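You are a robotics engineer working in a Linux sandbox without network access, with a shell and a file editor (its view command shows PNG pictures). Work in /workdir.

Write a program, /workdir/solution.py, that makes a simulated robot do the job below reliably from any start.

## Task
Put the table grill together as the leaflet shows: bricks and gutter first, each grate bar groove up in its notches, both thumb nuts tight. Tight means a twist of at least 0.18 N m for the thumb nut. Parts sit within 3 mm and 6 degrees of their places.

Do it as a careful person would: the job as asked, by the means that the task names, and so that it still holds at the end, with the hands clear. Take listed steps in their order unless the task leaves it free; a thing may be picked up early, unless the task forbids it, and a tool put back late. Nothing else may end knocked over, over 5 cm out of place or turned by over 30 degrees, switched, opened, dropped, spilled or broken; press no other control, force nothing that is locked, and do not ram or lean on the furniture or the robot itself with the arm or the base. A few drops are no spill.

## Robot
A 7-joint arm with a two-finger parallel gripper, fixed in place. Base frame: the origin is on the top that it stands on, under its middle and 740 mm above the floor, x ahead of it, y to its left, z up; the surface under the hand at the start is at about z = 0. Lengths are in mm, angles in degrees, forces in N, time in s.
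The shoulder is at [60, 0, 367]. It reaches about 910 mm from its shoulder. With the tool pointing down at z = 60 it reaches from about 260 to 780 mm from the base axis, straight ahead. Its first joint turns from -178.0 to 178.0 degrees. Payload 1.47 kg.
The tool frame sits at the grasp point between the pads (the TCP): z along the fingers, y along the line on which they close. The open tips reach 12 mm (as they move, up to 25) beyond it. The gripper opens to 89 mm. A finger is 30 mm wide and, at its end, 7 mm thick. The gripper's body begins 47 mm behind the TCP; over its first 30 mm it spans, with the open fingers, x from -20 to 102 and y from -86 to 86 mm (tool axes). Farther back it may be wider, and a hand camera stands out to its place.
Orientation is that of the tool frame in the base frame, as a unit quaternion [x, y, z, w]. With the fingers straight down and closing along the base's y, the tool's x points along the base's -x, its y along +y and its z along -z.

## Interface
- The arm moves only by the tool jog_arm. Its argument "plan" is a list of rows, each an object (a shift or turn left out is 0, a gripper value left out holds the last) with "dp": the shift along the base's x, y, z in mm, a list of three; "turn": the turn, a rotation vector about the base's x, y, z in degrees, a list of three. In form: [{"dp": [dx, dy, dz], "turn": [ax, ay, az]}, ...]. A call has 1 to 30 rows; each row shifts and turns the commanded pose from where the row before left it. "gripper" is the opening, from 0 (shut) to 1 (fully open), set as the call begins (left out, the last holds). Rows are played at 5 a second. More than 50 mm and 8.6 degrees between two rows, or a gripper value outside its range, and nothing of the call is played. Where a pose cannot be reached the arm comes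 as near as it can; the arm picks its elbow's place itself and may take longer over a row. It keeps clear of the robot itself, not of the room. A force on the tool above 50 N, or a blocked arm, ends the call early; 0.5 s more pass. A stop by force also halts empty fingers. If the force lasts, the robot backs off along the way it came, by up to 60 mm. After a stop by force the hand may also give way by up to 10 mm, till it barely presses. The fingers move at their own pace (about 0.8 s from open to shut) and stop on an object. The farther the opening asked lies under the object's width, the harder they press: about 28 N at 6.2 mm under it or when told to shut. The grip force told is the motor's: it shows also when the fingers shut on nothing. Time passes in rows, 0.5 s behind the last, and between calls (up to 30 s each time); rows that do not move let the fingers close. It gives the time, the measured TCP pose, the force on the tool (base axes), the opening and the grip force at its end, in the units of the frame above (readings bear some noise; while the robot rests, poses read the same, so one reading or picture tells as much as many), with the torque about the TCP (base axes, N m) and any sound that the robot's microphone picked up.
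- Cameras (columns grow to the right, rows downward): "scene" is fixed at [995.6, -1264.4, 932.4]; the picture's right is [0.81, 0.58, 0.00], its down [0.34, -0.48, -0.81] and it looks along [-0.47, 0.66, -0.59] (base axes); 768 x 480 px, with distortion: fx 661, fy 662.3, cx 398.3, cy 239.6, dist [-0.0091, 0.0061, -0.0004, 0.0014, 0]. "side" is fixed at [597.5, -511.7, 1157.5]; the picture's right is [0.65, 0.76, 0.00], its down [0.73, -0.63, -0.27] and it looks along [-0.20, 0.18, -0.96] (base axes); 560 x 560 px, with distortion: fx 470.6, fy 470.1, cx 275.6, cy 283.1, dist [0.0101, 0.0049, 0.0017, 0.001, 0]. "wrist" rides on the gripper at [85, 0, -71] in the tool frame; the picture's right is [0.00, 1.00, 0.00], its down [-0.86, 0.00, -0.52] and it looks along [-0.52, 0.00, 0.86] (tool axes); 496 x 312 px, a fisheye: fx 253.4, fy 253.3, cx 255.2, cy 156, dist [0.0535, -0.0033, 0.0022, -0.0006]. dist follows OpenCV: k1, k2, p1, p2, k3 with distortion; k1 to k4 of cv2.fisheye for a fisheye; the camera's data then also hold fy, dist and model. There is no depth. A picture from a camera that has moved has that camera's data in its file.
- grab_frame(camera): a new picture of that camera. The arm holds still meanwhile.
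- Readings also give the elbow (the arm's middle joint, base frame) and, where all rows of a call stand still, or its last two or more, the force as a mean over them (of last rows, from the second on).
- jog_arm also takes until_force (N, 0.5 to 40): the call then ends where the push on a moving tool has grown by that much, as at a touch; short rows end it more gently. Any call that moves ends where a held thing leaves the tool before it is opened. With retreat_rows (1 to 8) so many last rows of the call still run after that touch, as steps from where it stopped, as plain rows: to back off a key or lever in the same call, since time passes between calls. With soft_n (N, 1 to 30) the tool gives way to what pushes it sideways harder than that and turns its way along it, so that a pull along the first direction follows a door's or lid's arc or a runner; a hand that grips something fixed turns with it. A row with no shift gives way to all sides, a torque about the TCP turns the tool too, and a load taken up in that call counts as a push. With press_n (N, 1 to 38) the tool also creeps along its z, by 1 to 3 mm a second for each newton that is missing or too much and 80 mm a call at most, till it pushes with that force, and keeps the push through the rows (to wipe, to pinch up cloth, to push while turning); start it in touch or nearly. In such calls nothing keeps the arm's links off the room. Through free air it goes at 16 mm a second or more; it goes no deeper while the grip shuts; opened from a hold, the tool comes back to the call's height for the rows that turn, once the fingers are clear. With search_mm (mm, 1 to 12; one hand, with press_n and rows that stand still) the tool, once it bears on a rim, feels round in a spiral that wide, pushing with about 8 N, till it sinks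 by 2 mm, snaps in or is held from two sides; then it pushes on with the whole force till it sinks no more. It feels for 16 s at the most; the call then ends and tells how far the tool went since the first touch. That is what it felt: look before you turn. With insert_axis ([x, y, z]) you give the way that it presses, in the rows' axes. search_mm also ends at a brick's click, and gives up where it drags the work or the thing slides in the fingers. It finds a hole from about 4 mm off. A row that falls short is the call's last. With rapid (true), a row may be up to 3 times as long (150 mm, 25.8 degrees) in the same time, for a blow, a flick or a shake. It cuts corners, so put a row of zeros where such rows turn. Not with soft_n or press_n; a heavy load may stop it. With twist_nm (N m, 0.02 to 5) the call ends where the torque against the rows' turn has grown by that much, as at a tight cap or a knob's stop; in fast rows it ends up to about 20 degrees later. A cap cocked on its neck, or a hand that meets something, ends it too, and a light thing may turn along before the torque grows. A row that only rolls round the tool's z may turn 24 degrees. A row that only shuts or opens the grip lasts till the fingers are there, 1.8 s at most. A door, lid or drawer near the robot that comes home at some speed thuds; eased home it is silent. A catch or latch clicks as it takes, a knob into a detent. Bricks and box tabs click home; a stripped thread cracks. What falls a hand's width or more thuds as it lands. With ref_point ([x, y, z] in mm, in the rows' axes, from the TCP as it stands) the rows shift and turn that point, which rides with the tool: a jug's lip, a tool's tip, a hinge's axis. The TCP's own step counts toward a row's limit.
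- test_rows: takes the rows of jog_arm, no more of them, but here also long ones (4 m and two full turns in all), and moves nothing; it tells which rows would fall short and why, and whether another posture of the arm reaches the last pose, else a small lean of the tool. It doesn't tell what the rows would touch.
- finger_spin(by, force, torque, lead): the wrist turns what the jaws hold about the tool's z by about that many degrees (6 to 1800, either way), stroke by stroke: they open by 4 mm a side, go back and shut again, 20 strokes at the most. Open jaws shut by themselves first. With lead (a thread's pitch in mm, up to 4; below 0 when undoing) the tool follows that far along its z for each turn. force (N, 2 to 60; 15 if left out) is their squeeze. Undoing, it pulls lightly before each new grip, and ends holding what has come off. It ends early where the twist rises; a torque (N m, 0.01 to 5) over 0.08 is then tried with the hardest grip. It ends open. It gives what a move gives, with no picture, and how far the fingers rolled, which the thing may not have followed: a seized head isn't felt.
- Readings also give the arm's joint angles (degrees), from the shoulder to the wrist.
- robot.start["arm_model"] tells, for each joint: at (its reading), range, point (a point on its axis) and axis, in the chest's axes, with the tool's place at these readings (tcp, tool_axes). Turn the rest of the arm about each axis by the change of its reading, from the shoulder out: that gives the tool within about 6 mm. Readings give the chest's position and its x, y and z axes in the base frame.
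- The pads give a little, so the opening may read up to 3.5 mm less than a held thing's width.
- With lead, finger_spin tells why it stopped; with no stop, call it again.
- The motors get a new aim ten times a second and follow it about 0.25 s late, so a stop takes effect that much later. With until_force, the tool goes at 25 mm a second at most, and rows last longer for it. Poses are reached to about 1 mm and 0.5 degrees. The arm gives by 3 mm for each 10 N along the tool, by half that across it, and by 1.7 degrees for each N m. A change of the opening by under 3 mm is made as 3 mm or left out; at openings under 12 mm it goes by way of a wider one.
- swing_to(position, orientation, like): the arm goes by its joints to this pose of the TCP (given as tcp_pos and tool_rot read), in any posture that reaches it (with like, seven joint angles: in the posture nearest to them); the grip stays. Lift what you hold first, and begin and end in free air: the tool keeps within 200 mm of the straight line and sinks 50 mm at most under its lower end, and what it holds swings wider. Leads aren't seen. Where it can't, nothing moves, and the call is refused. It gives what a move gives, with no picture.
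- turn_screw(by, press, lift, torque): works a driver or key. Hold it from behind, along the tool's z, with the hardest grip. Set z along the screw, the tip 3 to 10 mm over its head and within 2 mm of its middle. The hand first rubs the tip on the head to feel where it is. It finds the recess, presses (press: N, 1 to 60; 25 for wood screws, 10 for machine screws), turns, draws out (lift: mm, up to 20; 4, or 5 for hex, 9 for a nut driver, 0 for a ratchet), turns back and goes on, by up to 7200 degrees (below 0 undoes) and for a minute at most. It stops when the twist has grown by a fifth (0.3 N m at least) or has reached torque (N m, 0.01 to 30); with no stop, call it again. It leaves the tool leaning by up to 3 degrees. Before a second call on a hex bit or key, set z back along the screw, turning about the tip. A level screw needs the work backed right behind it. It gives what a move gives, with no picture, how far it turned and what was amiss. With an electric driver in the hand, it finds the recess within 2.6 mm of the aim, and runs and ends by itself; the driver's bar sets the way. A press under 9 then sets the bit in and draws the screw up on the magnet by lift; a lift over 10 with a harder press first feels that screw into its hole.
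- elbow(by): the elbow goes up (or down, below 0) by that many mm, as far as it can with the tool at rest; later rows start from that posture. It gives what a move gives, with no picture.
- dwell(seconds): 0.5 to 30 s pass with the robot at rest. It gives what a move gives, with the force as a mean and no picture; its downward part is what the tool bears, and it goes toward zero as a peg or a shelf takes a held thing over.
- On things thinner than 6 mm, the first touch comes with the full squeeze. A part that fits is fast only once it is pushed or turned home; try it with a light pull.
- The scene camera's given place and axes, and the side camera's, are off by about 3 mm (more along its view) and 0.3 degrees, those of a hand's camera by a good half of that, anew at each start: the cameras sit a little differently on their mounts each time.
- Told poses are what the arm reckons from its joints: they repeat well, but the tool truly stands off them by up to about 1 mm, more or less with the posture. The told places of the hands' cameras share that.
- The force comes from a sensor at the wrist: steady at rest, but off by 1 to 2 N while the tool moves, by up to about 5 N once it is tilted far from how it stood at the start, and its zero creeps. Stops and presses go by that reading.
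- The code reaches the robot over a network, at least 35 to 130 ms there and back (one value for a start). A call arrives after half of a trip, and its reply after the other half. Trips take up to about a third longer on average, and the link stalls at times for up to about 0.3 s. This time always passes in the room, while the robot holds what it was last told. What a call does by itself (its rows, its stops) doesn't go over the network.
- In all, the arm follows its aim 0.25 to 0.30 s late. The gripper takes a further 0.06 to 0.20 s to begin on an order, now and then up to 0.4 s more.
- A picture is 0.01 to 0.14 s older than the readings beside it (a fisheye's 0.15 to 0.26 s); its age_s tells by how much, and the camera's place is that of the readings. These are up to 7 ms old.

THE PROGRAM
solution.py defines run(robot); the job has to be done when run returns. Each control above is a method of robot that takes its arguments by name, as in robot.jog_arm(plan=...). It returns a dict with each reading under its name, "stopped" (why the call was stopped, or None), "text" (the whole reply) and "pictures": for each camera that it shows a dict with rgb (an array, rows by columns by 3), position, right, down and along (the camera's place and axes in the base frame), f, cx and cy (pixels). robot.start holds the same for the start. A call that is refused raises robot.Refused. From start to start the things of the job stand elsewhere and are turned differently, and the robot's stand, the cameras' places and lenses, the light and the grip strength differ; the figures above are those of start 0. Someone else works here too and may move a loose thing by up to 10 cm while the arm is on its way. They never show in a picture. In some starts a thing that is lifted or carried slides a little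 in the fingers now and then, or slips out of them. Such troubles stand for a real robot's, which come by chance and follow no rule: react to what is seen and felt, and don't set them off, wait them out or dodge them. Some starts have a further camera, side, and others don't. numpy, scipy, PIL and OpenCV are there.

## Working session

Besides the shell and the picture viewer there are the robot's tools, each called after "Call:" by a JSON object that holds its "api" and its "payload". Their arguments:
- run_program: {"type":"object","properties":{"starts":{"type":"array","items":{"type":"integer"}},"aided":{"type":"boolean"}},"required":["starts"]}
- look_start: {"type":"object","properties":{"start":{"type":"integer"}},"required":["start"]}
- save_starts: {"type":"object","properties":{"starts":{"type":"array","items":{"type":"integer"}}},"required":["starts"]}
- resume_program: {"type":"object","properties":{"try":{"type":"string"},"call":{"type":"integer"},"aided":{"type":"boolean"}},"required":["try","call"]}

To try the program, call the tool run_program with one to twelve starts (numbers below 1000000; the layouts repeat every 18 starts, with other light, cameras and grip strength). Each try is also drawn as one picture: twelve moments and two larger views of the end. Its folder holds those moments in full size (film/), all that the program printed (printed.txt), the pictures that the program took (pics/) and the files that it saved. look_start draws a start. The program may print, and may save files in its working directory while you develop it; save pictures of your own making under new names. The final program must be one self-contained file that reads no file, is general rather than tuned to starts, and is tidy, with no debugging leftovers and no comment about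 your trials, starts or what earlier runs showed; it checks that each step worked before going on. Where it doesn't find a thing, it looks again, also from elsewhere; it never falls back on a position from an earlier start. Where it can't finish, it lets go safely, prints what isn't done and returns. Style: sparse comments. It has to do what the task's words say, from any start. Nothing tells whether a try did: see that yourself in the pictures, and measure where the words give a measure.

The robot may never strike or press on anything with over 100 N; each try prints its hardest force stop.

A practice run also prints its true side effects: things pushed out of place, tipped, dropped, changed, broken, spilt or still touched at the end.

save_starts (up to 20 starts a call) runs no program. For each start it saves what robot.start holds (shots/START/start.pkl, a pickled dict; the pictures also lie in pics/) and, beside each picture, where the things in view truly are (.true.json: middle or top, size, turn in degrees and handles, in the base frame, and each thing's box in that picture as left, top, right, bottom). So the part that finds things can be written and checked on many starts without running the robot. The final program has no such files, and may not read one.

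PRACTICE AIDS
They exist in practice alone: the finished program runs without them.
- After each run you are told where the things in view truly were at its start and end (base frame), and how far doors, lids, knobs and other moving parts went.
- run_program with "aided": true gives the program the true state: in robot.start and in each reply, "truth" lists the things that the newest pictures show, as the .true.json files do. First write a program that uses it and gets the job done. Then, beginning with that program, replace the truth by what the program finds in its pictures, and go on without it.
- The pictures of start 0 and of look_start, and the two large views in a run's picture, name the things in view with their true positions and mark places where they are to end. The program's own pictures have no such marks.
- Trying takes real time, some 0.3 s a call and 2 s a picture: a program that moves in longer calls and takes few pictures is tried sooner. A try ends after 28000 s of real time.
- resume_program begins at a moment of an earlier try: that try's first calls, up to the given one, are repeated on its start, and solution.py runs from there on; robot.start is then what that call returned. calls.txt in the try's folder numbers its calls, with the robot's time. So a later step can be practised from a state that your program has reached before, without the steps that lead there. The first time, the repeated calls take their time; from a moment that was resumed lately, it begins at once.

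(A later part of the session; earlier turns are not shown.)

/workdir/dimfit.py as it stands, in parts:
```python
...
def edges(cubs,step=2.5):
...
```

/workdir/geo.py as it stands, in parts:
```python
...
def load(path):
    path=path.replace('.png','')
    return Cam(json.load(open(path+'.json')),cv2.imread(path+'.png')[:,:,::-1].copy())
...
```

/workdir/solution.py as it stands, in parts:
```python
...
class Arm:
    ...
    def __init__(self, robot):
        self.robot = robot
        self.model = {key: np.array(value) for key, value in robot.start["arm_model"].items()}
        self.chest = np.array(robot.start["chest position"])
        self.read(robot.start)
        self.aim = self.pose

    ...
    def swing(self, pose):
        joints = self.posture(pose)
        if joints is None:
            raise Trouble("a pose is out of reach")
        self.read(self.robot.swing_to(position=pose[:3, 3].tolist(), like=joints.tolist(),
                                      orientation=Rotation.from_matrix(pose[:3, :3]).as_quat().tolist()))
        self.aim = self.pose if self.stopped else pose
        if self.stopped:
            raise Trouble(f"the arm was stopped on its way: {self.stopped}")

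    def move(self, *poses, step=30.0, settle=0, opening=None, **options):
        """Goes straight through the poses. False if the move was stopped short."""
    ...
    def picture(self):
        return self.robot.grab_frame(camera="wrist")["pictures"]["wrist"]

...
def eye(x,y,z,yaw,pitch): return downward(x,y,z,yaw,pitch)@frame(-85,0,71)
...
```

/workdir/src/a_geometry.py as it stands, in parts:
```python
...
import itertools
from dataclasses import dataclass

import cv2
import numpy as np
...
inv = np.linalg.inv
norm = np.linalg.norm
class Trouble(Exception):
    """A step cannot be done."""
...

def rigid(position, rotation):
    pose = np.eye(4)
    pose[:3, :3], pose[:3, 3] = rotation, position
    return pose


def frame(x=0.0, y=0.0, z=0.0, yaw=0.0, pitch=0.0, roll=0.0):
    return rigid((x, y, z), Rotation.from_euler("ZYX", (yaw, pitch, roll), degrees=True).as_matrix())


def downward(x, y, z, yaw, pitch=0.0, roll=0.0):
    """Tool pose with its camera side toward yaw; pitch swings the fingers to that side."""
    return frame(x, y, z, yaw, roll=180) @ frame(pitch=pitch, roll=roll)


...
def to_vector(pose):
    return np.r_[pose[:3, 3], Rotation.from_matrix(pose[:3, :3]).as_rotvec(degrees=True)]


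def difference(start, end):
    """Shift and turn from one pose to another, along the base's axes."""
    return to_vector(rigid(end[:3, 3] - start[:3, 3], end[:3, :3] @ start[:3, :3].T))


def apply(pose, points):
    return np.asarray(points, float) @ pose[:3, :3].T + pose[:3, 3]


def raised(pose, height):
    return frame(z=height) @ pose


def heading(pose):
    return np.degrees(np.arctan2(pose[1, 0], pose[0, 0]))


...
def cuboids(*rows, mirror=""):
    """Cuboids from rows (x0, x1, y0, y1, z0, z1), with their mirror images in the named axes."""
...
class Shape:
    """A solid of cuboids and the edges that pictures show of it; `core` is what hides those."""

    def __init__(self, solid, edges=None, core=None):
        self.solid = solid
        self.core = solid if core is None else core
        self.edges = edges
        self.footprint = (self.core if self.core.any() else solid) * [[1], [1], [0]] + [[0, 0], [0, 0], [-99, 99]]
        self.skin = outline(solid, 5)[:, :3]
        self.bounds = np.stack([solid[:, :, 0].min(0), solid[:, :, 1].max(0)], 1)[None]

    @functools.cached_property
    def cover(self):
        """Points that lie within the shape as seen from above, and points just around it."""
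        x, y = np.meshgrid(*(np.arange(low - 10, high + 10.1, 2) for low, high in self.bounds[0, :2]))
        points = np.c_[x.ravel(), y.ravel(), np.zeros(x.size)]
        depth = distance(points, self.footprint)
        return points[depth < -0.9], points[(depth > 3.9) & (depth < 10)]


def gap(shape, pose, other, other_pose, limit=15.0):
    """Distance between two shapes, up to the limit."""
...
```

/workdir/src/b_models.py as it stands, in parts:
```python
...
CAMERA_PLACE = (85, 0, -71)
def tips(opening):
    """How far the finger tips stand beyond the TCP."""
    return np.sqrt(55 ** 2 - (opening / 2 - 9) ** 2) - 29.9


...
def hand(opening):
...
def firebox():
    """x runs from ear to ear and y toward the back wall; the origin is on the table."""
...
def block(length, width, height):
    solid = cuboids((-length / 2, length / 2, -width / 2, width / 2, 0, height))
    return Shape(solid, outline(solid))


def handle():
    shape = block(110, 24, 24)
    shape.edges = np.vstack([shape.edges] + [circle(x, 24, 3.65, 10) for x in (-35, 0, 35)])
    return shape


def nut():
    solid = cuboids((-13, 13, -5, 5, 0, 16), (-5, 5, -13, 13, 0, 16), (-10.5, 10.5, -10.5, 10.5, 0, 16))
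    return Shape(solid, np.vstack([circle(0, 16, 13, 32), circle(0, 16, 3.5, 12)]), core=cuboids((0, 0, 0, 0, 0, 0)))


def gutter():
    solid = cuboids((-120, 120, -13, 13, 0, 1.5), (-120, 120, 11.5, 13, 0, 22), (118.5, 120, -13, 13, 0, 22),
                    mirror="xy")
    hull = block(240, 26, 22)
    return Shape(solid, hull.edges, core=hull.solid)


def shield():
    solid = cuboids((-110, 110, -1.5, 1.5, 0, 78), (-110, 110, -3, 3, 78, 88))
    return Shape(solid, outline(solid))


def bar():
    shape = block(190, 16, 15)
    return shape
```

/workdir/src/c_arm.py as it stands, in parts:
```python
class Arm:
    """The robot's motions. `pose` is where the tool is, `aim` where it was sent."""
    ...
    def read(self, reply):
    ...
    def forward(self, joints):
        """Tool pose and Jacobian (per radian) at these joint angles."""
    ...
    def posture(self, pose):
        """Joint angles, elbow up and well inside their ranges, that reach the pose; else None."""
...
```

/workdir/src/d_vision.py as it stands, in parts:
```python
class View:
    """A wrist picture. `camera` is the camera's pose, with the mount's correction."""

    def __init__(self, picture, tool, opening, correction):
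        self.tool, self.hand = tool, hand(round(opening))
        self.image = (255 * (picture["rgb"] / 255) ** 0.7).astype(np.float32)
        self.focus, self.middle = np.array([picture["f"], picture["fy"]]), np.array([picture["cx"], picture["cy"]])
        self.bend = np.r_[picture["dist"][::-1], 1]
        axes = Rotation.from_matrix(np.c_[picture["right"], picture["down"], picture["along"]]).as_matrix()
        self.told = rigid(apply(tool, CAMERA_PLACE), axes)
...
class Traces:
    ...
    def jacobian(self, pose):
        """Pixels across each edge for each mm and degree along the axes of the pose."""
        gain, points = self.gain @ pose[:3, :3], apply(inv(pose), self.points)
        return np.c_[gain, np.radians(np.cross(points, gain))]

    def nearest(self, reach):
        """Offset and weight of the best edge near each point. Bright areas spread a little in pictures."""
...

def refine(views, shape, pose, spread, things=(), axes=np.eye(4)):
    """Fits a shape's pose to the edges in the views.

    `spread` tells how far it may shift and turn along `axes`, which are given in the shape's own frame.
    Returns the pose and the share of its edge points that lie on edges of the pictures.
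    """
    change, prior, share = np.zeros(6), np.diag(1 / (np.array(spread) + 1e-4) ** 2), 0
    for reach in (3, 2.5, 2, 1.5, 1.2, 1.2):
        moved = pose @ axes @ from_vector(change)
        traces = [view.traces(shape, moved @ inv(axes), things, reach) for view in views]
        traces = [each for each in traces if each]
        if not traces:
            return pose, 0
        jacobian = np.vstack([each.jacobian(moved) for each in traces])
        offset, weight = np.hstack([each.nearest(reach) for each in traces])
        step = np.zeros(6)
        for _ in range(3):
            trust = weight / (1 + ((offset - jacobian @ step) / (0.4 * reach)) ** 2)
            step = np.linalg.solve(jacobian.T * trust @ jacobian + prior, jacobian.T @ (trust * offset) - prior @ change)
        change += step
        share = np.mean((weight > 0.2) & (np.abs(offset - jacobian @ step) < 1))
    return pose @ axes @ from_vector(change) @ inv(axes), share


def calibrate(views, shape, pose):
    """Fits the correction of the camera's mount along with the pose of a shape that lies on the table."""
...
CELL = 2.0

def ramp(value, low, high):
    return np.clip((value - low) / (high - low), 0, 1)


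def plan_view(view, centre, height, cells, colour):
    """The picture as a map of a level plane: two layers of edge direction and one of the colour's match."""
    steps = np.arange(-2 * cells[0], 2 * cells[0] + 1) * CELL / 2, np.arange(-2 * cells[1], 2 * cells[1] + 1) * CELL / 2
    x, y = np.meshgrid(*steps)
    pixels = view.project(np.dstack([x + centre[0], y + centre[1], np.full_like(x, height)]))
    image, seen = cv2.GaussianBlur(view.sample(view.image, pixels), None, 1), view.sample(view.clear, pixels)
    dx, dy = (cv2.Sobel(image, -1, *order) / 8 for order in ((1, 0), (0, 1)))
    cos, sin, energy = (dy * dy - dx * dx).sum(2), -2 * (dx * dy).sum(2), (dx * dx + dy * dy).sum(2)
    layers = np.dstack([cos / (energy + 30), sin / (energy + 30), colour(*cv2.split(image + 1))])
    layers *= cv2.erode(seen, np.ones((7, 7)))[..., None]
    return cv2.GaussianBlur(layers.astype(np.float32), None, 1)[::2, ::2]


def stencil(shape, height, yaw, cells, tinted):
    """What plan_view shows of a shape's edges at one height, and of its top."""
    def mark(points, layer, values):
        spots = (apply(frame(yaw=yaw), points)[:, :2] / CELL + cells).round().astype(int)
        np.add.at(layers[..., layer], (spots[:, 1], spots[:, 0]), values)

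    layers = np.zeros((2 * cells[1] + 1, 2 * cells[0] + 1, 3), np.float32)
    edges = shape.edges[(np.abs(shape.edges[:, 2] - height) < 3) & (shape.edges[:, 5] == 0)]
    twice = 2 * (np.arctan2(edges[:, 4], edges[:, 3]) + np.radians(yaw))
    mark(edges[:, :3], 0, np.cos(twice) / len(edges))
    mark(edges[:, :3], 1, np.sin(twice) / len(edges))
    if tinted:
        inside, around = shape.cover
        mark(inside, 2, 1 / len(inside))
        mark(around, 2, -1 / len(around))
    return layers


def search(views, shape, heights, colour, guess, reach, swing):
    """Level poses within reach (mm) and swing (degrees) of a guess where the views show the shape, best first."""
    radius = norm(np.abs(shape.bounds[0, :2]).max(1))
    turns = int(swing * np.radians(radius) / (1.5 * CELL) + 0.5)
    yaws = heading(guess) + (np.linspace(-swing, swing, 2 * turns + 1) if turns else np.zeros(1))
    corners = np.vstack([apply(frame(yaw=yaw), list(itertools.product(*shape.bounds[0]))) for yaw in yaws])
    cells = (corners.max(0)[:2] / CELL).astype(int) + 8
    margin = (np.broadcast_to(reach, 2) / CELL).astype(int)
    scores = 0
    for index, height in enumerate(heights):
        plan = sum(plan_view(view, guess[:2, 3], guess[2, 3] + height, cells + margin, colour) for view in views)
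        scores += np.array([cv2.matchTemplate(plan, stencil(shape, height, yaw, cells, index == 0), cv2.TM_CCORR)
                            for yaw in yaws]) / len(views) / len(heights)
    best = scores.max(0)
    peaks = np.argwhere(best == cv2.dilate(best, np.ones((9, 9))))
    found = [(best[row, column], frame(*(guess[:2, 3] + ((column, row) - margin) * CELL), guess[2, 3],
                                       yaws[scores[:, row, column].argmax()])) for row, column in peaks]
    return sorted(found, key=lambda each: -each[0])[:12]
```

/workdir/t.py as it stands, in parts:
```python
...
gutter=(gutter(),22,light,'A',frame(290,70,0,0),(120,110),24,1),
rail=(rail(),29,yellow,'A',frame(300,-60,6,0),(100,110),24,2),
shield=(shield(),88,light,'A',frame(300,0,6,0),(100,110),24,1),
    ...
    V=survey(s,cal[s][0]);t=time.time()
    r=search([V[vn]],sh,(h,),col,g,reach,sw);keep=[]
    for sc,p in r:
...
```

```bash
cd /workdir && python - <<'E'
s=open('src/d_vision.py').read()
s=s.replace('''    mark(edges[:, :3], 0, np.cos(twice) / len(edges))
    mark(edges[:, :3], 1, np.sin(twice) / len(edges))
''','''    lengthwise = np.abs(edges[:, 3]) > 0.7
    weights = np.where(lengthwise, lengthwise.sum(), (~lengthwise).sum()) ** -0.6
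    mark(edges[:, :3], 0, np.cos(twice) * weights / weights.sum())
    mark(edges[:, :3], 1, np.sin(twice) * weights / weights.sum())
''')
open('src/d_vision.py','w').write(s)
s=open('t.py').read()
s=s.replace("rail=(rail(),29,yellow","rail=(rail(),(29,20),lambda r,g,b: ramp((g-b)/(g+b),0.1,0.2)").replace("(h,),col","np.atleast_1d(h),col")
open('t.py','w').write(s)
E
python t.py rail shield bar | cut -c1-170
cat > t2.py <<'E'
from dev import *
st=pickle.load(open('shots/0/start.pkl','rb'))
class R: start=st
a=Arm(R)
for s in range(18):
    z=pickle.load(open(f'shots/{s}/start.pkl','rb')); print(z['tcp_pos'],z['tool_rot'],end=';')
print()
for p,q in [((480,-460,170,0),(250,-370,170,-90)),((300,100,170,0),(380,-330,170,-90)),((496,-637,170,-90,30),(270,-400,170,0,30)),((145,-690,170,-90),(270,-200,170,0)),((550,60,170,-90),(250,-130,170,0)),((250,-200,170,180),(500,-630,170,-90,30))]:
    ja,jb=a.posture(downward(*p)),a.posture(downward(*q))
    if ja is None or jb is None: print('none',p,q,ja,jb); continue
    print(np.array([a.forward(ja+(jb-ja)*t)[0][2,3] for t in np.linspace(0,1,7)]),ja,jb)
E
python t2.py
```

```text
rail 0 0.5s  0.86/0.77(0.8 0.1) 0.80/0.83(0.7 0.1)
rail 1 0.5s  0.74/0.78(0.0 0.0) 0.72/0.86(-0.3 -0.2)
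rail 2 0.5s  0.95/0.77(0.0 -0.6) 0.85/0.79(-0.0 -0.4)
rail 3 0.5s  0.78/0.84(0.6 -0.4) 0.52/0.52(-36.5 30.5)
rail 4 0.5s  0.84/0.80(1.5 1.4) 0.82/0.85(0.4 0.1)
rail 5 0.5s  0.93/0.75(0.7 -0.2) 0.86/0.85(-0.0 0.1)
rail 6 0.5s  0.82/0.79(-0.5 -0.5) 0.80/0.77(0.3 -1.1)
rail 7 0.5s  0.76/0.85(1.6 -0.6) 0.52/0.57(2.7 5.6)
rail 8 0.5s  0.87/0.71(0.6 -0.5) 0.84/0.75(0.6 -0.4)
rail 9 0.5s  0.91/0.74(0.7 -0.6) 0.84/0.78(0.9 -0.5)
rail 10 0.5s  0.88/0.80(-0.6 -0.1) 0.80/0.76(-0.5 -0.2)
rail 11 0.5s  0.76/0.81(0.6 0.4) 0.49/0.50(-46.6 34.5)
rail 12 0.5s  0.76/0.85(-1.0 -0.2) 0.47/0.43(-64.8 17.8)
rail 13 0.5s  0.79/0.81(0.6 -0.8) 0.78/0.84(0.5 -0.3)
rail 14 0.4s  0.78/0.78(-1.0 0.3) 0.74/0.79(-0.6 0.4)
rail 15 0.4s  0.74/0.87(-0.1 0.2) 0.47/0.54(-34.1 33.7)
rail 16 0.4s  0.83/0.81(-0.5 -0.8) 0.80/0.86(-0.2 -1.0)
rail 17 0.4s  0.80/0.82(0.0 0.3) 0.79/0.77(1.0 0.6)
shield 0 0.2s  1.75/0.96(-0.5 0.4) 1.31/0.47(20.5 -68.0)
shield 1 0.2s  1.61/0.53(2.1 0.6) 1.10/0.45(32.0 -26.3)
shield 2 0.2s  1.65/0.94(-1.3 0.1) 1.21/0.49(25.1 -71.4)
shield 3 0.2s  1.76/0.55(0.3 0.3) 1.08/0.47(26.5 -23.2)
shield 4 0.2s  1.80/0.92(0.2 0.7) 1.34/0.55(22.4 -34.7)
shield 5 0.2s  1.70/0.75(7.2 0.6) 1.21/0.51(32.9 -37.6)
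shield 6 0.2s  1.56/0.89(3.8 -1.1) 1.09/0.50(24.9 -68.2)
shield 7 0.2s  1.58/0.85(0.1 -0.1) 1.15/0.54(36.0 -30.3)
shield 8 0.2s  1.52/0.94(-1.1 -0.4) 1.25/0.43(29.0 -35.4)
shield 9 0.2s  1.66/0.87(-0.7 0.3) 1.17/0.42(30.7 -72.5)
shield 10 0.2s  1.81/0.95(-1.3 0.1) 1.28/0.45(20.3 -33.7)
shield 11 0.2s  1.60/0.61(14.4 0.1) 1.21/0.55(33.6 -25.6)
shield 12 0.2s  1.82/0.74(1.0 1.0) 1.10/0.49(16.6 -18.3)
shield 13 0.2s  1.89/0.68(4.1 -0.3) 1.23/0.52(29.2 -26.8)
shield 14 0.2s  1.42/0.90(13.6 0.2) 1.17/0.43(29.4 -68.1)
shield 15 0.2s  1.87/0.54(-1.3 0.3) 1.20/0.72(24.5 -23.8)
shield 16 0.2s  1.77/0.96(-0.8 0.2) 1.28/0.49(16.5 -68.1)
shield 17 0.2s  1.56/0.92(8.1 0.2) 1.29/0.45(34.0 -34.7)
bar 0 0.3s  1.10/0.73 1.08/0.83 1.07/0.87 1.07/0.72 1.06/0.91 1.02/0.78 0.91/0.91 0.79/0.41(76.9 100.4)
bar 1 0.3s  1.36/0.89(-5.3 0.7) 1.26/0.91 1.23/0.94 1.21/0.87 1.18/0.87 1.15/0.75 1.13/0.95
bar 2 0.3s  1.25/0.90 1.16/0.76 1.14/0.96 1.12/0.91 1.11/0.93 1.08/0.73 0.96/0.93
bar 3 0.3s  1.39/0.93 1.36/0.92 1.29/0.74 1.26/0.93 1.20/0.92 1.16/0.98 1.10/0.73 0.80/0.60(-24.2 -5.8)
bar 4 0.3s  1.07/0.68 1.06/0.93(-1.0 -1.9) 1.02/0.80(-1.4 -1.7) 1.01/0.96 1.00/0.99 0.98/0.83(-26.8 -2.3) 0.93/0.90 0.78/0.85(-6.9 -2.7)
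bar 5 0.3s  1.21/0.81 1.18/0.94 1.17/0.67 1.15/0.93(-2.5 -1.2) 1.10/0.87 1.09/0.84 0.96/0.91(1.7 -1.1)
bar 6 0.3s  1.29/0.93 1.22/0.93 1.21/0.85(-3.2 -0.2) 1.20/0.90(-5.6 0.0) 1.18/0.98 1.14/0.85 0.95/0.94
bar 7 0.3s  1.23/0.85 1.21/0.85 1.18/0.87 1.17/0.95 1.17/0.96 1.15/0.88 0.95/0.92
bar 8 0.3s  1.09/0.87 1.04/0.50 1.02/0.70 0.99/0.76 0.99/0.90 0.95/0.82 0.82/0.89
bar 9 0.3s  1.26/0.93 1.22/0.91 1.11/0.69 1.09/0.95 1.05/0.95 1.02/0.97 0.91/0.76
bar 10 0.3s  1.51/0.96 1.41/0.94 1.30/0.78 1.24/0.96 1.22/0.81 1.19/0.98 1.17/0.96 0.98/0.39(23.1 68.1)
bar 11 0.3s  1.71/0.92 1.62/0.93 1.58/0.96 1.51/0.95 1.36/0.77 1.25/0.98 1.08/0.84 0.95/0.34(-45.1 -131.1)
bar 12 0.3s  1.58/0.96 1.53/0.92 1.43/0.94 1.40/0.96 1.38/0.70(1.7 1.4) 1.26/0.96 1.16/0.94 0.92/0.36(-24.5 -12.1)
bar 13 0.3s  1.31/0.99 1.26/0.87 1.22/0.89 1.21/0.79 1.15/0.91 1.11/0.96 0.99/0.93
bar 14 0.3s  1.22/0.71 1.18/0.91 1.12/0.92 1.10/0.85 1.02/0.83(1.5 -1.7) 0.99/0.85 0.96/0.91 0.96/0.36(47.9 50.0)
bar 15 0.3s  1.70/0.94 1.57/0.96 1.47/0.69 1.38/0.97 1.30/0.96 1.30/0.69 1.30/0.92 0.93/0.92
bar 16 0.3s  1.50/0.96 1.34/0.94 1.34/0.96 1.27/0.95 1.24/0.78 1.12/0.76 1.03/0.80(-2.3 -0.7) 0.93/0.38(70.6 40.8)
bar 17 0.3s  1.43/0.98 1.31/0.94 1.28/0.94 1.18/0.99 1.12/0.68 1.11/0.97 1.04/0.97
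[378.0, -267.2, 375.6] [0.0, 1.0, 0.0, 0.0];[296.3, -398.8, 350.5] [-0.001, 1.0, 0.0, 0.0];[10.3, -469.4, 306.8] [0.0, 1.0, 0.001, 0.0];[212.1, -438.9, 360.6] [0.0, 1.0, 0.0, 0.0];[456.1, -81.5, 358.6] [0.0, 1.0, -0.001, 0.001];[315.1, -319.1, 383.5] [-0.001, 1.0, 0.0, 0.0];[433.3, -165.4, 357.3] [-0.001, 1.0, 0.0, 0.0];[57.1, -466.0, 358.5] [-0.001, 1.0, -0.001, 0.0];[170.2, -494.4, 366.0] [0.0, 1.0, 0.0, 0.0];[268.1, -306.0, 339.7] [0.0, 1.0, 0.0, 0.0];[184.0, -327.5, 380.8] [0.0, 1.0, 0.001, 0.0];[429.7, -161.3, 368.6] [0.0, 1.0, 0.0, 0.0];[29.4, -508.5, 345.8] [0.0, 1.0, 0.0, 0.0];[258.6, -422.9, 329.9] [0.001, 1.0, -0.001, 0.001];[388.7, -47.9, 356.5] [-0.001, 1.0, 0.0, 0.001];[380.0, -338.7, 319.4] [0.0, 1.0, 0.0, 0.0];[0.6, -437.4, 370.3] [0.0, 1.0, 0.0, -0.001];[195.4, -450.2, 373.1] [0.0, 1.0, 0.0, 0.0];
[170.   174.44 177.27 178.34 177.54 174.77 169.96] [-47.6   39.38  -0.    87.48  -0.    53.13 -47.6 ] [-62.8    5.59   0.   139.57  -0.    34.83  27.19]
[170.   178.43 183.48 185.13 183.38 178.27 169.89] [ 22.6  -24.46  -0.   170.06  -0.    34.4   22.6 ] [-45.87  12.44   0.   130.2   -0.    37.35  44.12]
[170.   165.59 164.82 166.45 168.96 170.69 170.  ] [-51.47  57.42  -1.32  64.79 -28.8   36.96  58.1 ] [ -71.45    9.79    0.84  137.38   54.87   35.04 -117.25]
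[170.   192.84 208.64 215.46 211.82 196.79 170.06] [-82.96  57.04  -0.    56.48  -0.    66.47   7.04] [-43.6  -17.31   0.   164.45  -0.    32.86 -43.6 ]
[169.96 185.68 195.31 198.59 195.42 185.82 169.96] [  6.96  17.68  -0.   122.53  -0.    39.78  96.96] [-34.38 -33.06   0.   175.57  -0.01  37.49 -34.38]
[170.   197.75 212.98 216.25 208.83 192.61 170.  ] [-46.48 -20.46   0.   167.05  -0.    33.41 133.51] [-50.86  56.65  -1.34  66.1  -29.37  36.75  59.22]
```

```bash
cd /workdir && python - <<'E'
s=open('src/b_models.py').read()
s=s[:s.index('\n\ndef bar():')]
s+='''

def bar():
    return block(190, 16, 15)


def ramp(value, low, high):
    return np.clip((value - low) / (high - low), 0, 1)


def creamy(red, green, blue):
    return ramp((green - blue) / (green + blue), 0.02, 0.06)


def golden(red, green, blue):
    return ramp((green - blue) / (green + blue), 0.1, 0.2)


def reddish(red, green, blue):
    return ramp((red - green) / (red + green), 0.02, 0.07) * ramp((red - blue) / (red + blue), 0, 0.04)


def light(red, green, blue):
    return red / 128


class Grip:
    """The tool's pose in a part's frame, such that the shut finger tips meet at a given point."""

    def __init__(self, width, spare, tip, yaw=0, pitch=0, roll=0, cost=0):
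        self.pose = downward(*tip, yaw, pitch, roll) @ frame(z=-tips(width))
        self.width, self.opening, self.release, self.cost = width, width + spare, width + min(spare, 7), cost


@dataclass(eq=False)
class Kind:
    """A sort of part. Its frame is at the middle of its underside, with x along its length."""

    name: str
    shape: Shape
    levels: tuple  # heights of the edges to search for
    colour: Callable
    score: float  # what a search has to reach
    rest: float  # height at which it waits
    seats: list  # poses in the firebox's frame
    entry: float  # it can catch from this far above its seat
    grips: list
    turns: tuple = (0, 180)


@dataclass(eq=False)
class Part:
    kind: Kind
    pose: np.ndarray
    seat: np.ndarray = None


FIREBOX = firebox()
BASE_PLATE = Shape(cuboids((-140, 137, -140, 140, 68, 103)))
RACK = Shape(cuboids((-88, 88, -25, 25, -6, 14)))

BRICK = Kind("firebrick", block(74, 54, 22), (22,), creamy, 1.15, 0,
             [frame(x, 0, 29.5) for x in (0, -79.4, 79.4)], 5.5,
             [Grip(54, spare, (0, 0, height), cost=(12 - spare + height - 10) / 4)
              for spare in (12, 7) for height in (10, 14.5)])
GUTTER = Kind("fat gutter", gutter(), (22,), light, 1.3, 0, [frame(0, -113.6, 45.6)], 12,
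              [Grip(1.5, 11.5, (35, side * 12.25, 9), roll=roll, cost=abs(roll) / 3)
               for side in (-1, 1) for roll in (0, -5, 5)])
RAIL = Kind("notched rail", rail(), (29, 20), golden, 0.6, 6, [frame(0, y, 64) for y in (-65, 25)], 22,
            [Grip(72, 8, (0, 0, 21.4), yaw=90)])
BAR = Kind("grate bar", bar(), (15,), light, 0.85, 13, [frame(x, -20, 84, 90) for x in range(-105, 106, 30)], 15,
           [Grip(16, 10, (x, 0, height), pitch=pitch, cost=pitch / 5)
            for x, height, pitch in ((15, 8.5, 0), (0, 10, 15), (0, 12.5, 30))])
SHIELD = Kind("wind shield", shield(), (88,), light, 1.4, 6, [frame(0, 87.5, 59)], 41, [Grip(6, 14, (30, 0, 70))])
HANDLE = Kind("handle", handle(), (24,), reddish, 1.15, 0, [frame(x, 0, 76, 90) for x in (-164, 164)], 40,
              [Grip(24, spare, (0, 0, 9), cost=(14 - spare) / 4) for spare in (14, 7)])
NUT = Kind("thumb nut", nut(), (16,), creamy, 1.3, 0, [frame(x, 0, 100) for x in (-164, 164)], 16,
           [Grip(26, spare, (0, 0, 4), cost=(12 - spare) / 4) for spare in (12, 7)], tuple(range(0, 360, 30)))
LEAFLET_ORDER = (BRICK, GUTTER, RAIL, BAR, SHIELD, HANDLE, NUT)
'''
open('src/b_models.py','w').write(s)
s=open('src/a_geometry.py').read()
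s=s.replace("from dataclasses import dataclass\n","from dataclasses import dataclass\nfrom typing import Callable\n")
open('src/a_geometry.py','w').write(s)
s=open('src/d_vision.py').read()
s=s.replace('''def ramp(value, low, high):
    return np.clip((value - low) / (high - low), 0, 1)


''','')
s=s[:s.index("    best = scores.max(0)")]+'''    best, found = scores.max(0), []
    x, y = np.meshgrid(*(np.arange(-count, count + 1) * CELL for count in margin))
    spots = np.dstack([x, y, 0 * x]) + guess[:3, 3]
    while len(found) < 12 and best.max() > least:
        row, column = np.unravel_index(best.argmax(), best.shape)
        found.append(frame(*spots[row, column], yaws[scores[:, row, column].argmax()]))
        best[(np.abs(apply(inv(found[-1]), spots)[..., :2]) < np.diff(shape.bounds[0, :2]).T - 1).all(2)] = -1
    return found
'''
s=s.replace("def search(views, shape, heights, colour, guess, reach, swing):","def search(view, shape, heights, colour, least, guess, reach, swing):")
s=s.replace("where the views show the shape","where the view shows the shape")
s=s.replace("plan = sum(plan_view(view, guess[:2, 3], guess[2, 3] + height, cells + margin, colour) for view in views)","plan = plan_view(view, guess[:2, 3], guess[2, 3] + height, cells + margin, colour)")
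s=s.replace(" / len(views) / len(heights)"," / len(heights)")
s=s.replace("def refine(views, shape, pose","def refine(view, shape, pose")
s=s.replace('''        traces = [view.traces(shape, moved @ inv(axes), things, reach) for view in views]
        traces = [each for each in traces if each]
''','''        traces = view.traces(shape, moved @ inv(axes), things, reach)
''').replace('''        jacobian = np.vstack([each.jacobian(moved) for each in traces])
        offset, weight = np.hstack([each.nearest(reach) for each in traces])
''','''        jacobian, (offset, weight) = traces.jacobian(moved), traces.nearest(reach)
''').replace("to the edges in the views","to the edges in the view").replace("edges of the pictures.","edges of the picture.")
open('src/d_vision.py','w').write(s)
E
cat > src/e_job.py <<'E'


CARRY_HEIGHT = 130
FIRST_LOOKS = ((290, -330, 0), (420, -120, 0), (250, -520, -90))
# Camera places (x and y from the firebox, yaw, pitch) and what tends to lie there.
LOOKOUTS = (
    ((260, -90, 0, 20), (BRICK, NUT)),
    ((260, 190, 0, 20), (NUT, HANDLE, BRICK)),
    ((175, 290, 0, 10), (SHIELD, GUTTER, RAIL, HANDLE)),
    ((80, -340, -90, 20), (BAR,)),
    ((260, 290, 0, 20), LEAFLET_ORDER),
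    ((150, 230, 0, 10), LEAFLET_ORDER),
    ((170, 0, 0, 10), LEAFLET_ORDER),
    ((170, -300, -90, 20), LEAFLET_ORDER),
    ((0, -340, -90, 20), LEAFLET_ORDER),
)


@dataclass
class Plan:
    """How to move a part: by which grip, and by how much its two frames are turned."""

    grip: Grip
    take: np.ndarray
    give: np.ndarray


class Job:
    def __init__(self, robot):
        self.arm = Arm(robot)
        self.correction = np.eye(4)
        self.box = None
        self.parts = []
        self.racks = []
        self.area = None

    def things(self, *but):
        """The known (shape, pose) on the table."""
        return [(FIREBOX, self.box)] + [(part.kind.shape, part.pose) for part in self.parts if part not in but]

    def loose(self, kind):
        return [part for part in self.parts if part.kind is kind and part.seat is None]

    def missing(self, kind):
        return len(kind.seats) - sum(part.kind is kind for part in self.parts)

    def look(self, pose=None):
        if pose is not None:
            self.arm.swing(pose)
        self.arm.move(settle=2)
        return View(self.arm.picture(), self.arm.pose, self.arm.width, self.correction)

    # Finding things

    def find_firebox(self):
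        for swing, (x, y, yaw) in itertools.product((30, 180), FIRST_LOOKS):
            view = self.look(downward(x, y, 250, yaw))
            for pose in search(view, FIREBOX, (100, 76, 35), None, 0.25, frame(x, y, 0, 90), 120, swing)[:1]:
                turned = [downward(*(pose[:2, 3] + 35 * np.array(shift)), 250, yaw)
                          for shift, yaw in (((1, -1), 90), ((1, 1), -90), ((1, 0), 180))]
                views = [view] + [self.look(tool) for tool in turned]
                correction, self.box = calibrate(views, FIREBOX, pose)
                if all(refine(each, FIREBOX, self.box, (1, 1, 0, 0, 0, 0.5))[1] > 0.5 for each in views):
                    self.correction = correction
                    return
        raise Trouble("the firebox was not found")

    def notice(self, view, kind, guess, reach, swing):
        """Notes the loose parts of a kind that the view shows around a guess, and returns them."""
        seen, swing = [], 0 if kind is NUT else swing
        for pose in search(view, kind.shape, kind.levels, kind.colour, kind.score, guess, reach, swing):
            known = [part for part in self.loose(kind) if gap(kind.shape, pose, kind.shape, part.pose) < 0.5]
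            others = self.things(*known)
            pose, share = refine(view, kind.shape, pose, (4, 4, 0, 0, 0, 3 * (swing > 0)), others)
            if share < 0.5 or set(known) & set(seen) or any(gap(kind.shape, pose, *other) < -1 for other in others):
                continue
            if known or self.missing(kind):
                seen.append(Part(kind, pose))
                self.parts = [part for part in self.parts if part not in known] + seen[-1:]
        return seen

    def survey(self, *kinds):
        for (x, y, yaw, pitch), likely in LOOKOUTS:
            wanted = [kind for kind in likely if kind in kinds and self.missing(kind)]
            if not wanted:
                continue
            camera = downward(*(self.box[:2, 3] + (x, y)), 305, yaw, pitch)
            view = self.look(camera @ inv(frame(*CAMERA_PLACE)))
            middle = apply(camera, (-150, 0, 250))
            for kind in wanted:
                guess = frame(*middle[:2], kind.rest, 90 * (kind is BAR))
                self.notice(view, kind, guess, 230, 90 if kind in (BRICK, HANDLE) else 30)

    def track_box(self, view, *but):
        pose, share = refine(view, FIREBOX, self.box, (1, 1, 0, 0, 0, 0.4), self.things(*but)[1:])
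        self.box = pose

    # Planning

    def room(self, tool, opening, part):
        """The cost of having the hand here, by how near it comes to things."""
        near = [thing for thing in self.things(part) + self.racks if norm(thing[1][:2, 3] - tool[:2, 3]) < 330]
        least = min([gap(hand(opening), tool, *thing, 5) for thing in near], default=5)
        return 5 - least + 4 * max(0, 1.5 - least)

    def overhang(self, tool, opening):
        """The cost of reaching out beyond the job's things, where furniture may stand."""
        points = apply(tool, hand(opening).skin[::8])
        return max(0, (self.area[:, 0] - points[:, :2]).max() - 50, (points[:, :2] - self.area[:, 1]).max() - 40) / 5

    def plan(self, part, seat):
        kind, options = part.kind, []
        for grip in kind.grips:
            takes, gives = [], []
            for turn in (frame(yaw=yaw) for yaw in kind.turns):
                tool = part.pose @ turn @ grip.pose
                takes.append((self.room(tool, grip.opening, part) + self.overhang(tool, grip.opening), turn, tool))
                tool = self.box @ seat @ turn @ grip.pose
                gives.append((self.room(tool, grip.release, part) + self.blindness(tool), turn, tool))
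            options += [(grip.cost + take[0] + give[0], Plan(grip, take[1], give[1]), take[2], give[2])
                        for take in takes for give in gives]
        least, best = np.inf, None
        for cost, plan, take, give in sorted(options, key=lambda option: option[0]):
            if cost >= least:
                break
            stations = (take, self.above(take, part.pose), self.above(give, self.box @ seat), give)
            postures = [self.arm.posture(station) for station in stations]
            if any(joints is None for joints in postures):
                continue
            for start, end in ((self.arm.joints, postures[1]), postures[1:3]):
                way = (self.arm.forward(joints)[0] for joints in np.linspace(start, end, 7)[1:-1])
                cost += abs(end[6] - start[6]) / 200 + max(self.overhang(tool, plan.grip.opening) for tool in way) / 2
            if cost < least:
                least, best = cost, plan
        if best is None:
            raise Trouble(f"the {kind.name} is out of reach")
        return best

    def blindness(self, tool):
        """The cost of placing with the camera turned away from the firebox's middle."""
        return norm(apply(inv(self.box) @ tool, CAMERA_PLACE)[:2] * (1, 0.5)) / 100

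    def above(self, tool, pose):
        """The tool's pose raised so far that the part at this pose is at carrying height."""
        height = CARRY_HEIGHT + 25 * any(part.kind is SHIELD and part.seat is not None for part in self.parts)
        return raised(tool, height - pose[2, 3])

    # Handling

    def approach(self, kind, seat):
        """Brings the hand over a loose part of the kind and finds it from there. Returns it and its plan."""
        for _ in range(6):
            if not self.loose(kind):
                self.survey(kind)
            if not self.loose(kind):
                break
            part = max(self.loose(kind), key=lambda each: norm(each.pose[:2, 3]))
            plan = self.plan(part, seat)
            before = part.pose @ plan.take
            tool = self.above(before @ plan.grip.pose, part.pose)
            self.arm.move(opening=plan.grip.opening, settle=1)
            view = self.look(tool)
            self.parts.remove(part)
            for part in self.notice(view, kind, before, 30, 12)[:1]:
                if kind is NUT:
                    part.pose[:3, :3] = before[:3, :3]
                if norm(part.pose[:2, 3] - before[:2, 3]) < 10:
                    return part, Plan(plan.grip, np.eye(4), plan.give)
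        raise Trouble(f"no {kind.name} was found")

    def pick(self, part, grip):
        """Takes the part and lifts it to carrying height. False if the fingers didn't get it."""
        arm, tool = self.arm, part.pose @ grip.pose
        high = self.above(tool, part.pose)
        arm.move(high, raised(tool, 30))
        reached = arm.move(tool, step=3, until_force=5)
        if reached:
            arm.grip(0)
        if not reached or abs(arm.width - grip.width + 1.5) > 3:
            arm.grip(grip.opening)
            arm.move(high)
            return False
        shift = next(x for x in range(0, 200, 5) if gap(part.kind.shape, frame(x, 0, 60) @ part.pose, BASE_PLATE,
                                                         np.eye(4)) > 8)
        arm.move(raised(tool, 24), step=8)
        arm.move(frame(shift, 0, 24) @ tool, frame(shift) @ high)
        return True

    def in_hand(self, view, part, held):
        """The part's pose in the tool's frame, or None if the view doesn't show it there."""
        spread = (0.3, 0.5, 1, 1.5, 0.5, 1) if part.kind is RAIL else (2, 0.3, 1, 0.4, 1.5, 0.4)
        pose, share = refine(view, part.kind.shape, view.tool @ held, spread, axes=inv(held))
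        return inv(view.tool) @ pose if share > 0.3 else None

    def insert(self, part, plan, seat):
        """Sets the held part down in its seat. False if it is lost on the way."""
        arm, kind, held = self.arm, part.kind, inv(plan.grip.pose)
        for nudge in ((0, 0), (0, 0), (0.8, 0.8), (-0.8, -0.8), (0.8, -0.8), (-0.8, 0.8)):
            target = self.box @ seat @ plan.give
            view = self.look(self.above(target @ inv(held), target))
            held = self.in_hand(view, part, held)
            if held is None:
                return False
            part.pose = view.tool @ held
            self.track_box(view)
            target = self.box @ frame(*nudge) @ seat @ plan.give
            goal = target @ inv(held)
            arm.move(self.above(goal, target), raised(goal, kind.entry + 5))
            arm.move(raised(goal, -3), step=2, until_force=3)
            part.pose = arm.pose @ held
            if arm.pose[2, 3] - goal[2, 3] < 2.5 or kind is NUT:
                return True
            arm.move(self.above(goal, target))
        raise Trouble(f"the {kind.name} does not go into its seat")

    def install(self, kind, seat):
        for _ in range(5):
            part, plan = self.approach(kind, seat)
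            if not self.pick(part, plan.grip):
                continue
            if not self.insert(part, plan, seat):
                raise Trouble("lost")
            if kind is NUT:
                self.tighten(part, plan.grip)
            self.arm.grip(plan.grip.release)
            self.arm.move(self.above(self.arm.aim, part.pose))
            part.seat = seat
            view = self.look()
            part.pose, share = refine(view, kind.shape, part.pose, (2, 2, 1, 1, 1, 1), self.things(part))
            return
        raise Trouble(f"the {kind.name} could not be put in place")

    def prepare(self):
        self.find_firebox()
        self.survey(*LEAFLET_ORDER)
        self.racks = [(RACK, part.pose) for part in self.loose(RAIL) + self.loose(SHIELD)]
        points = np.vstack([apply(pose, shape.skin) for shape, pose in self.things()])
        self.area = np.c_[points.min(0), points.max(0)][:2]
E
python - <<'E'
s=open('/workdir/src/d_vision.py').read()
s=s.replace("colour(*cv2.split(image + 1))])","colour(*cv2.split(image + 1))])")
open('/workdir/src/d_vision.py','w').write(s)
s=open('/workdir/src/e_job.py').read()
s=s.replace("(100, 76, 35), None, 0.25","(100, 76, 35), dark, 0.25")
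open('/workdir/src/e_job.py','w').write(s)
s=open('/workdir/src/b_models.py').read()
s=s.replace('''def light(red, green, blue):''','''def dark(red, green, blue):
    return 1 - blue / 255


def light(red, green, blue):''')
open('/workdir/src/b_models.py','w').write(s)
E
cat > src/t_debug.py <<'E'


import pickle, time, os, traceback
np.set_printoptions(precision=2, suppress=True, linewidth=200)
LOG = open('log.txt', 'w'); VIEWS = []; NCALL = [0]; T0 = time.time()
def log(*a): print(*a, file=LOG, flush=True)
def v6(p): return to_vector(p)
class Proxy:
    def __init__(s, r): s.r = r; s.start = r.start; s.Refused = r.Refused
    def __getattr__(s, n):
        def call(**k):
            NCALL[0] += 1
            r = getattr(s.r, n)(**k)
            if n != 'grab_frame':
                o = {a: b for a, b in k.items() if a not in ('plan', 'like', 'orientation', 'position')}
                log(f"    #{NCALL[0]} t={r.get('t')} {n} {len(k.get('plan', ()))} {o} p={r['tcp_pos']} w={r['gripper_width']}/{r['gripper_force']} F={r['ft_force']} M={r['wrist_torque']}", r['stopped'] or '',
                    *[l for l in r['text'].split('\n') if 'sound' in l.lower() or 'heard' in l.lower() or n == 'finger_spin' and ':' not in l[:18]])
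            s.last = r
            return r
        return call
def spy(owner, name, fmt):
    f = owner[name] if isinstance(owner, dict) else getattr(owner, name)
    def g(*a, **k):
        r = f(*a, **k)
        try: fmt(r, *a, **k)
        except Exception: log(traceback.format_exc())
        return r
    if isinstance(owner, dict): owner[name] = g
    else: setattr(owner, name, g)
def state(job):
    return dict(correction=job.correction, box=job.box, area=job.area, racks=[p for _, p in job.racks], model=job.arm.model, chest=job.arm.chest, aim=job.arm.aim,
                parts=[(LEAFLET_ORDER.index(p.kind), p.pose, p.seat) for p in job.parts])
def on_look(view, job, *a):
    view.n = NCALL[0]
    pickle.dump(dict(pic=job.arm.robot.last['pictures']['wrist'], pose=job.arm.pose, w=job.arm.width, state=state(job), truth=job.arm.robot.last.get('truth')), open(f'view{NCALL[0]:04d}.pkl', 'wb'))
    log(f'  LOOK {NCALL[0]}', 'aim error', difference(job.arm.aim, job.arm.pose))
spy(Job, 'look', on_look)
def shape_name(s): return next((k.name for k in LEAFLET_ORDER if k.shape is s), 'box')
def on_refine(r, view, shape, pose, spread, things=(), axes=np.eye(4)):
    log(f'  refine {shape_name(shape)} share {r[1]:.2f} change', v6(inv(pose @ axes) @ r[0] @ axes), 'at', r[0][:3, 3], '%.2f' % heading(r[0]))
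    pickle.dump((view.n, shape_name(shape), pose, r[0]), open('fits.pkl', 'ab'))
spy(globals(), 'refine', on_refine)
spy(Job, 'plan', lambda r, job, part, seat: log(f'  plan {part.kind.name} grip {part.kind.grips.index(r.grip)} take psi %.0f give psi %.0f' % (heading(part.pose @ r.take @ r.grip.pose), heading(job.box @ seat @ r.give @ r.grip.pose))))
spy(Job, 'insert', lambda r, job, part, plan, seat: log('  inserted', r, v6(inv(job.box @ seat @ plan.give) @ part.pose)))
def on_install(r, job, kind, seat):
    p = next(p for p in job.parts if p.seat is seat); d = inv(job.box @ seat) @ p.pose
    if abs(heading(d)) > 90: d = d @ frame(yaw=180)
    log(f'DONE {kind.name} call {NCALL[0]} real {time.time() - T0:.0f}', v6(d))
    pickle.dump(state(job), open(f'state{NCALL[0]:04d}.pkl', 'wb'))
spy(Job, 'install', on_install)
spy(Job, 'prepare', lambda r, job: (log('PREPARED call', NCALL[0], v6(job.correction), [job.missing(k) for k in LEAFLET_ORDER]), pickle.dump(state(job), open(f'state{NCALL[0]:04d}.pkl', 'wb'))))
def restore(robot, path):
    s = pickle.load(open(path, 'rb')); robot.start = dict(robot.start, arm_model=s['model']); robot.start['chest position'] = s['chest']
    NCALL[0] = int(path[-8:-4]); job = Job(robot); job.arm.aim = s['aim']
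    job.correction, job.box, job.area, job.racks = s['correction'], s['box'], s['area'], [(RACK, p) for p in s['racks']]
    job.parts = [Part(LEAFLET_ORDER[k], p, None if q is None else min(LEAFLET_ORDER[k].seats, key=lambda x: norm(x - q))) for k, p, q in s['parts']]
    return job
def run(robot):
    robot = Proxy(robot)
    try:
        if RESUME: job = restore(robot, RESUME)
        else: job = Job(robot); job.prepare()
        for kind in LEAFLET_ORDER[:UPTO]:
            for seat in kind.seats:
                if not any(p.seat is seat for p in job.parts): job.install(kind, seat)
    except Exception:
        log(traceback.format_exc()); print(traceback.format_exc()[-300:])
E
cat > mk.sh <<'E'
#!/bin/bash
# mk.sh upto [resume state]
cd /workdir; cat src/[a-g]_*.py src/t_debug.py > solution.py; echo "UPTO=$1; RESUME='$2'" >> solution.py; python -c "import ast;ast.parse(open('solution.py').read())"
E
chmod +x mk.sh; ./mk.sh 3; cat runs/008_start0/calls.txt | head -5
```

```text
1 1.2 s swing_to
2 2.2 s jog_arm
3 2.2 s grab_frame
4 4.8 s swing_to
5 5.8 s jog_arm
```

Call:
{"api": "run_program", "payload": {"starts": [0]}}

```text
start 0: the program ran to its end; ended at 227 s after 153 calls; force stops 0; side effects: none; picture: runs/010_start0/film.png
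truly, at the start (base frame, mm): grill firebox middle [273.0, -298.0, 58.0], turned 85.0 degrees; firebrick middle [457.0, -461.0, 11.0], turned -177.0 degrees; firebrick middle [488.0, -374.0, 11.0], turned 174.0 degrees; firebrick middle [483.0, -288.0, 11.0], turned -179.0 degrees; fat gutter middle [235.0, 107.0, 11.0], turned -177.0 degrees; notched rail middle [314.0, -58.0, 20.0], turned 176.0 degrees; notched rail middle [317.0, -13.0, 20.0], turned 176.0 degrees; wind shield middle [320.0, 32.0, 50.0], turned 176.0 degrees; grate bar middle [483.0, -606.0, 18.0], turned -175.0 degrees; grate bar middle [447.0, -610.0, 18.0], turned -175.0 degrees; grate bar middle [412.0, -613.0, 18.0], turned -175.0 degrees; grate bar middle [376.0, -616.0, 18.0], turned -175.0 degrees; grate bar middle [340.0, -620.0, 18.0], turned -175.0 degrees; grate bar middle [304.0, -623.0, 18.0], turned -175.0 degrees; grate bar middle [268.0, -626.0, 18.0], turned -175.0 degrees; grate bar middle [232.0, -630.0, 18.0], turned -175.0 degrees
truly, at the end (base frame, mm): grill firebox middle [273.0, -298.0, 58.0], turned 85.0 degrees; firebrick middle [253.0, -297.0, 40.0], turned -95.0 degrees; firebrick middle [245.0, -375.0, 40.0], turned 84.0 degrees; firebrick middle [260.0, -218.0, 40.0], turned -96.0 degrees; fat gutter middle [369.0, -308.0, 57.0], turned 85.0 degrees; notched rail middle [317.0, -303.0, 79.0], turned 85.0 degrees; notched rail middle [228.0, -294.0, 79.0], turned 85.0 degrees; wind shield middle [320.0, 32.0, 50.0], turned 176.0 degrees; grate bar middle [483.0, -606.0, 18.0], turned -175.0 degrees; grate bar middle [447.0, -610.0, 18.0], turned -175.0 degrees; grate bar middle [412.0, -613.0, 18.0], turned -175.0 degrees; grate bar middle [376.0, -616.0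, 18.0], turned -175.0 degrees; grate bar middle [340.0, -620.0, 18.0], turned -175.0 degrees; grate bar middle [304.0, -623.0, 18.0], turned -175.0 degrees; grate bar middle [268.0, -626.0, 18.0], turned -175.0 degrees; grate bar middle [232.0, -630.0, 18.0], turned -175.0 degrees
```

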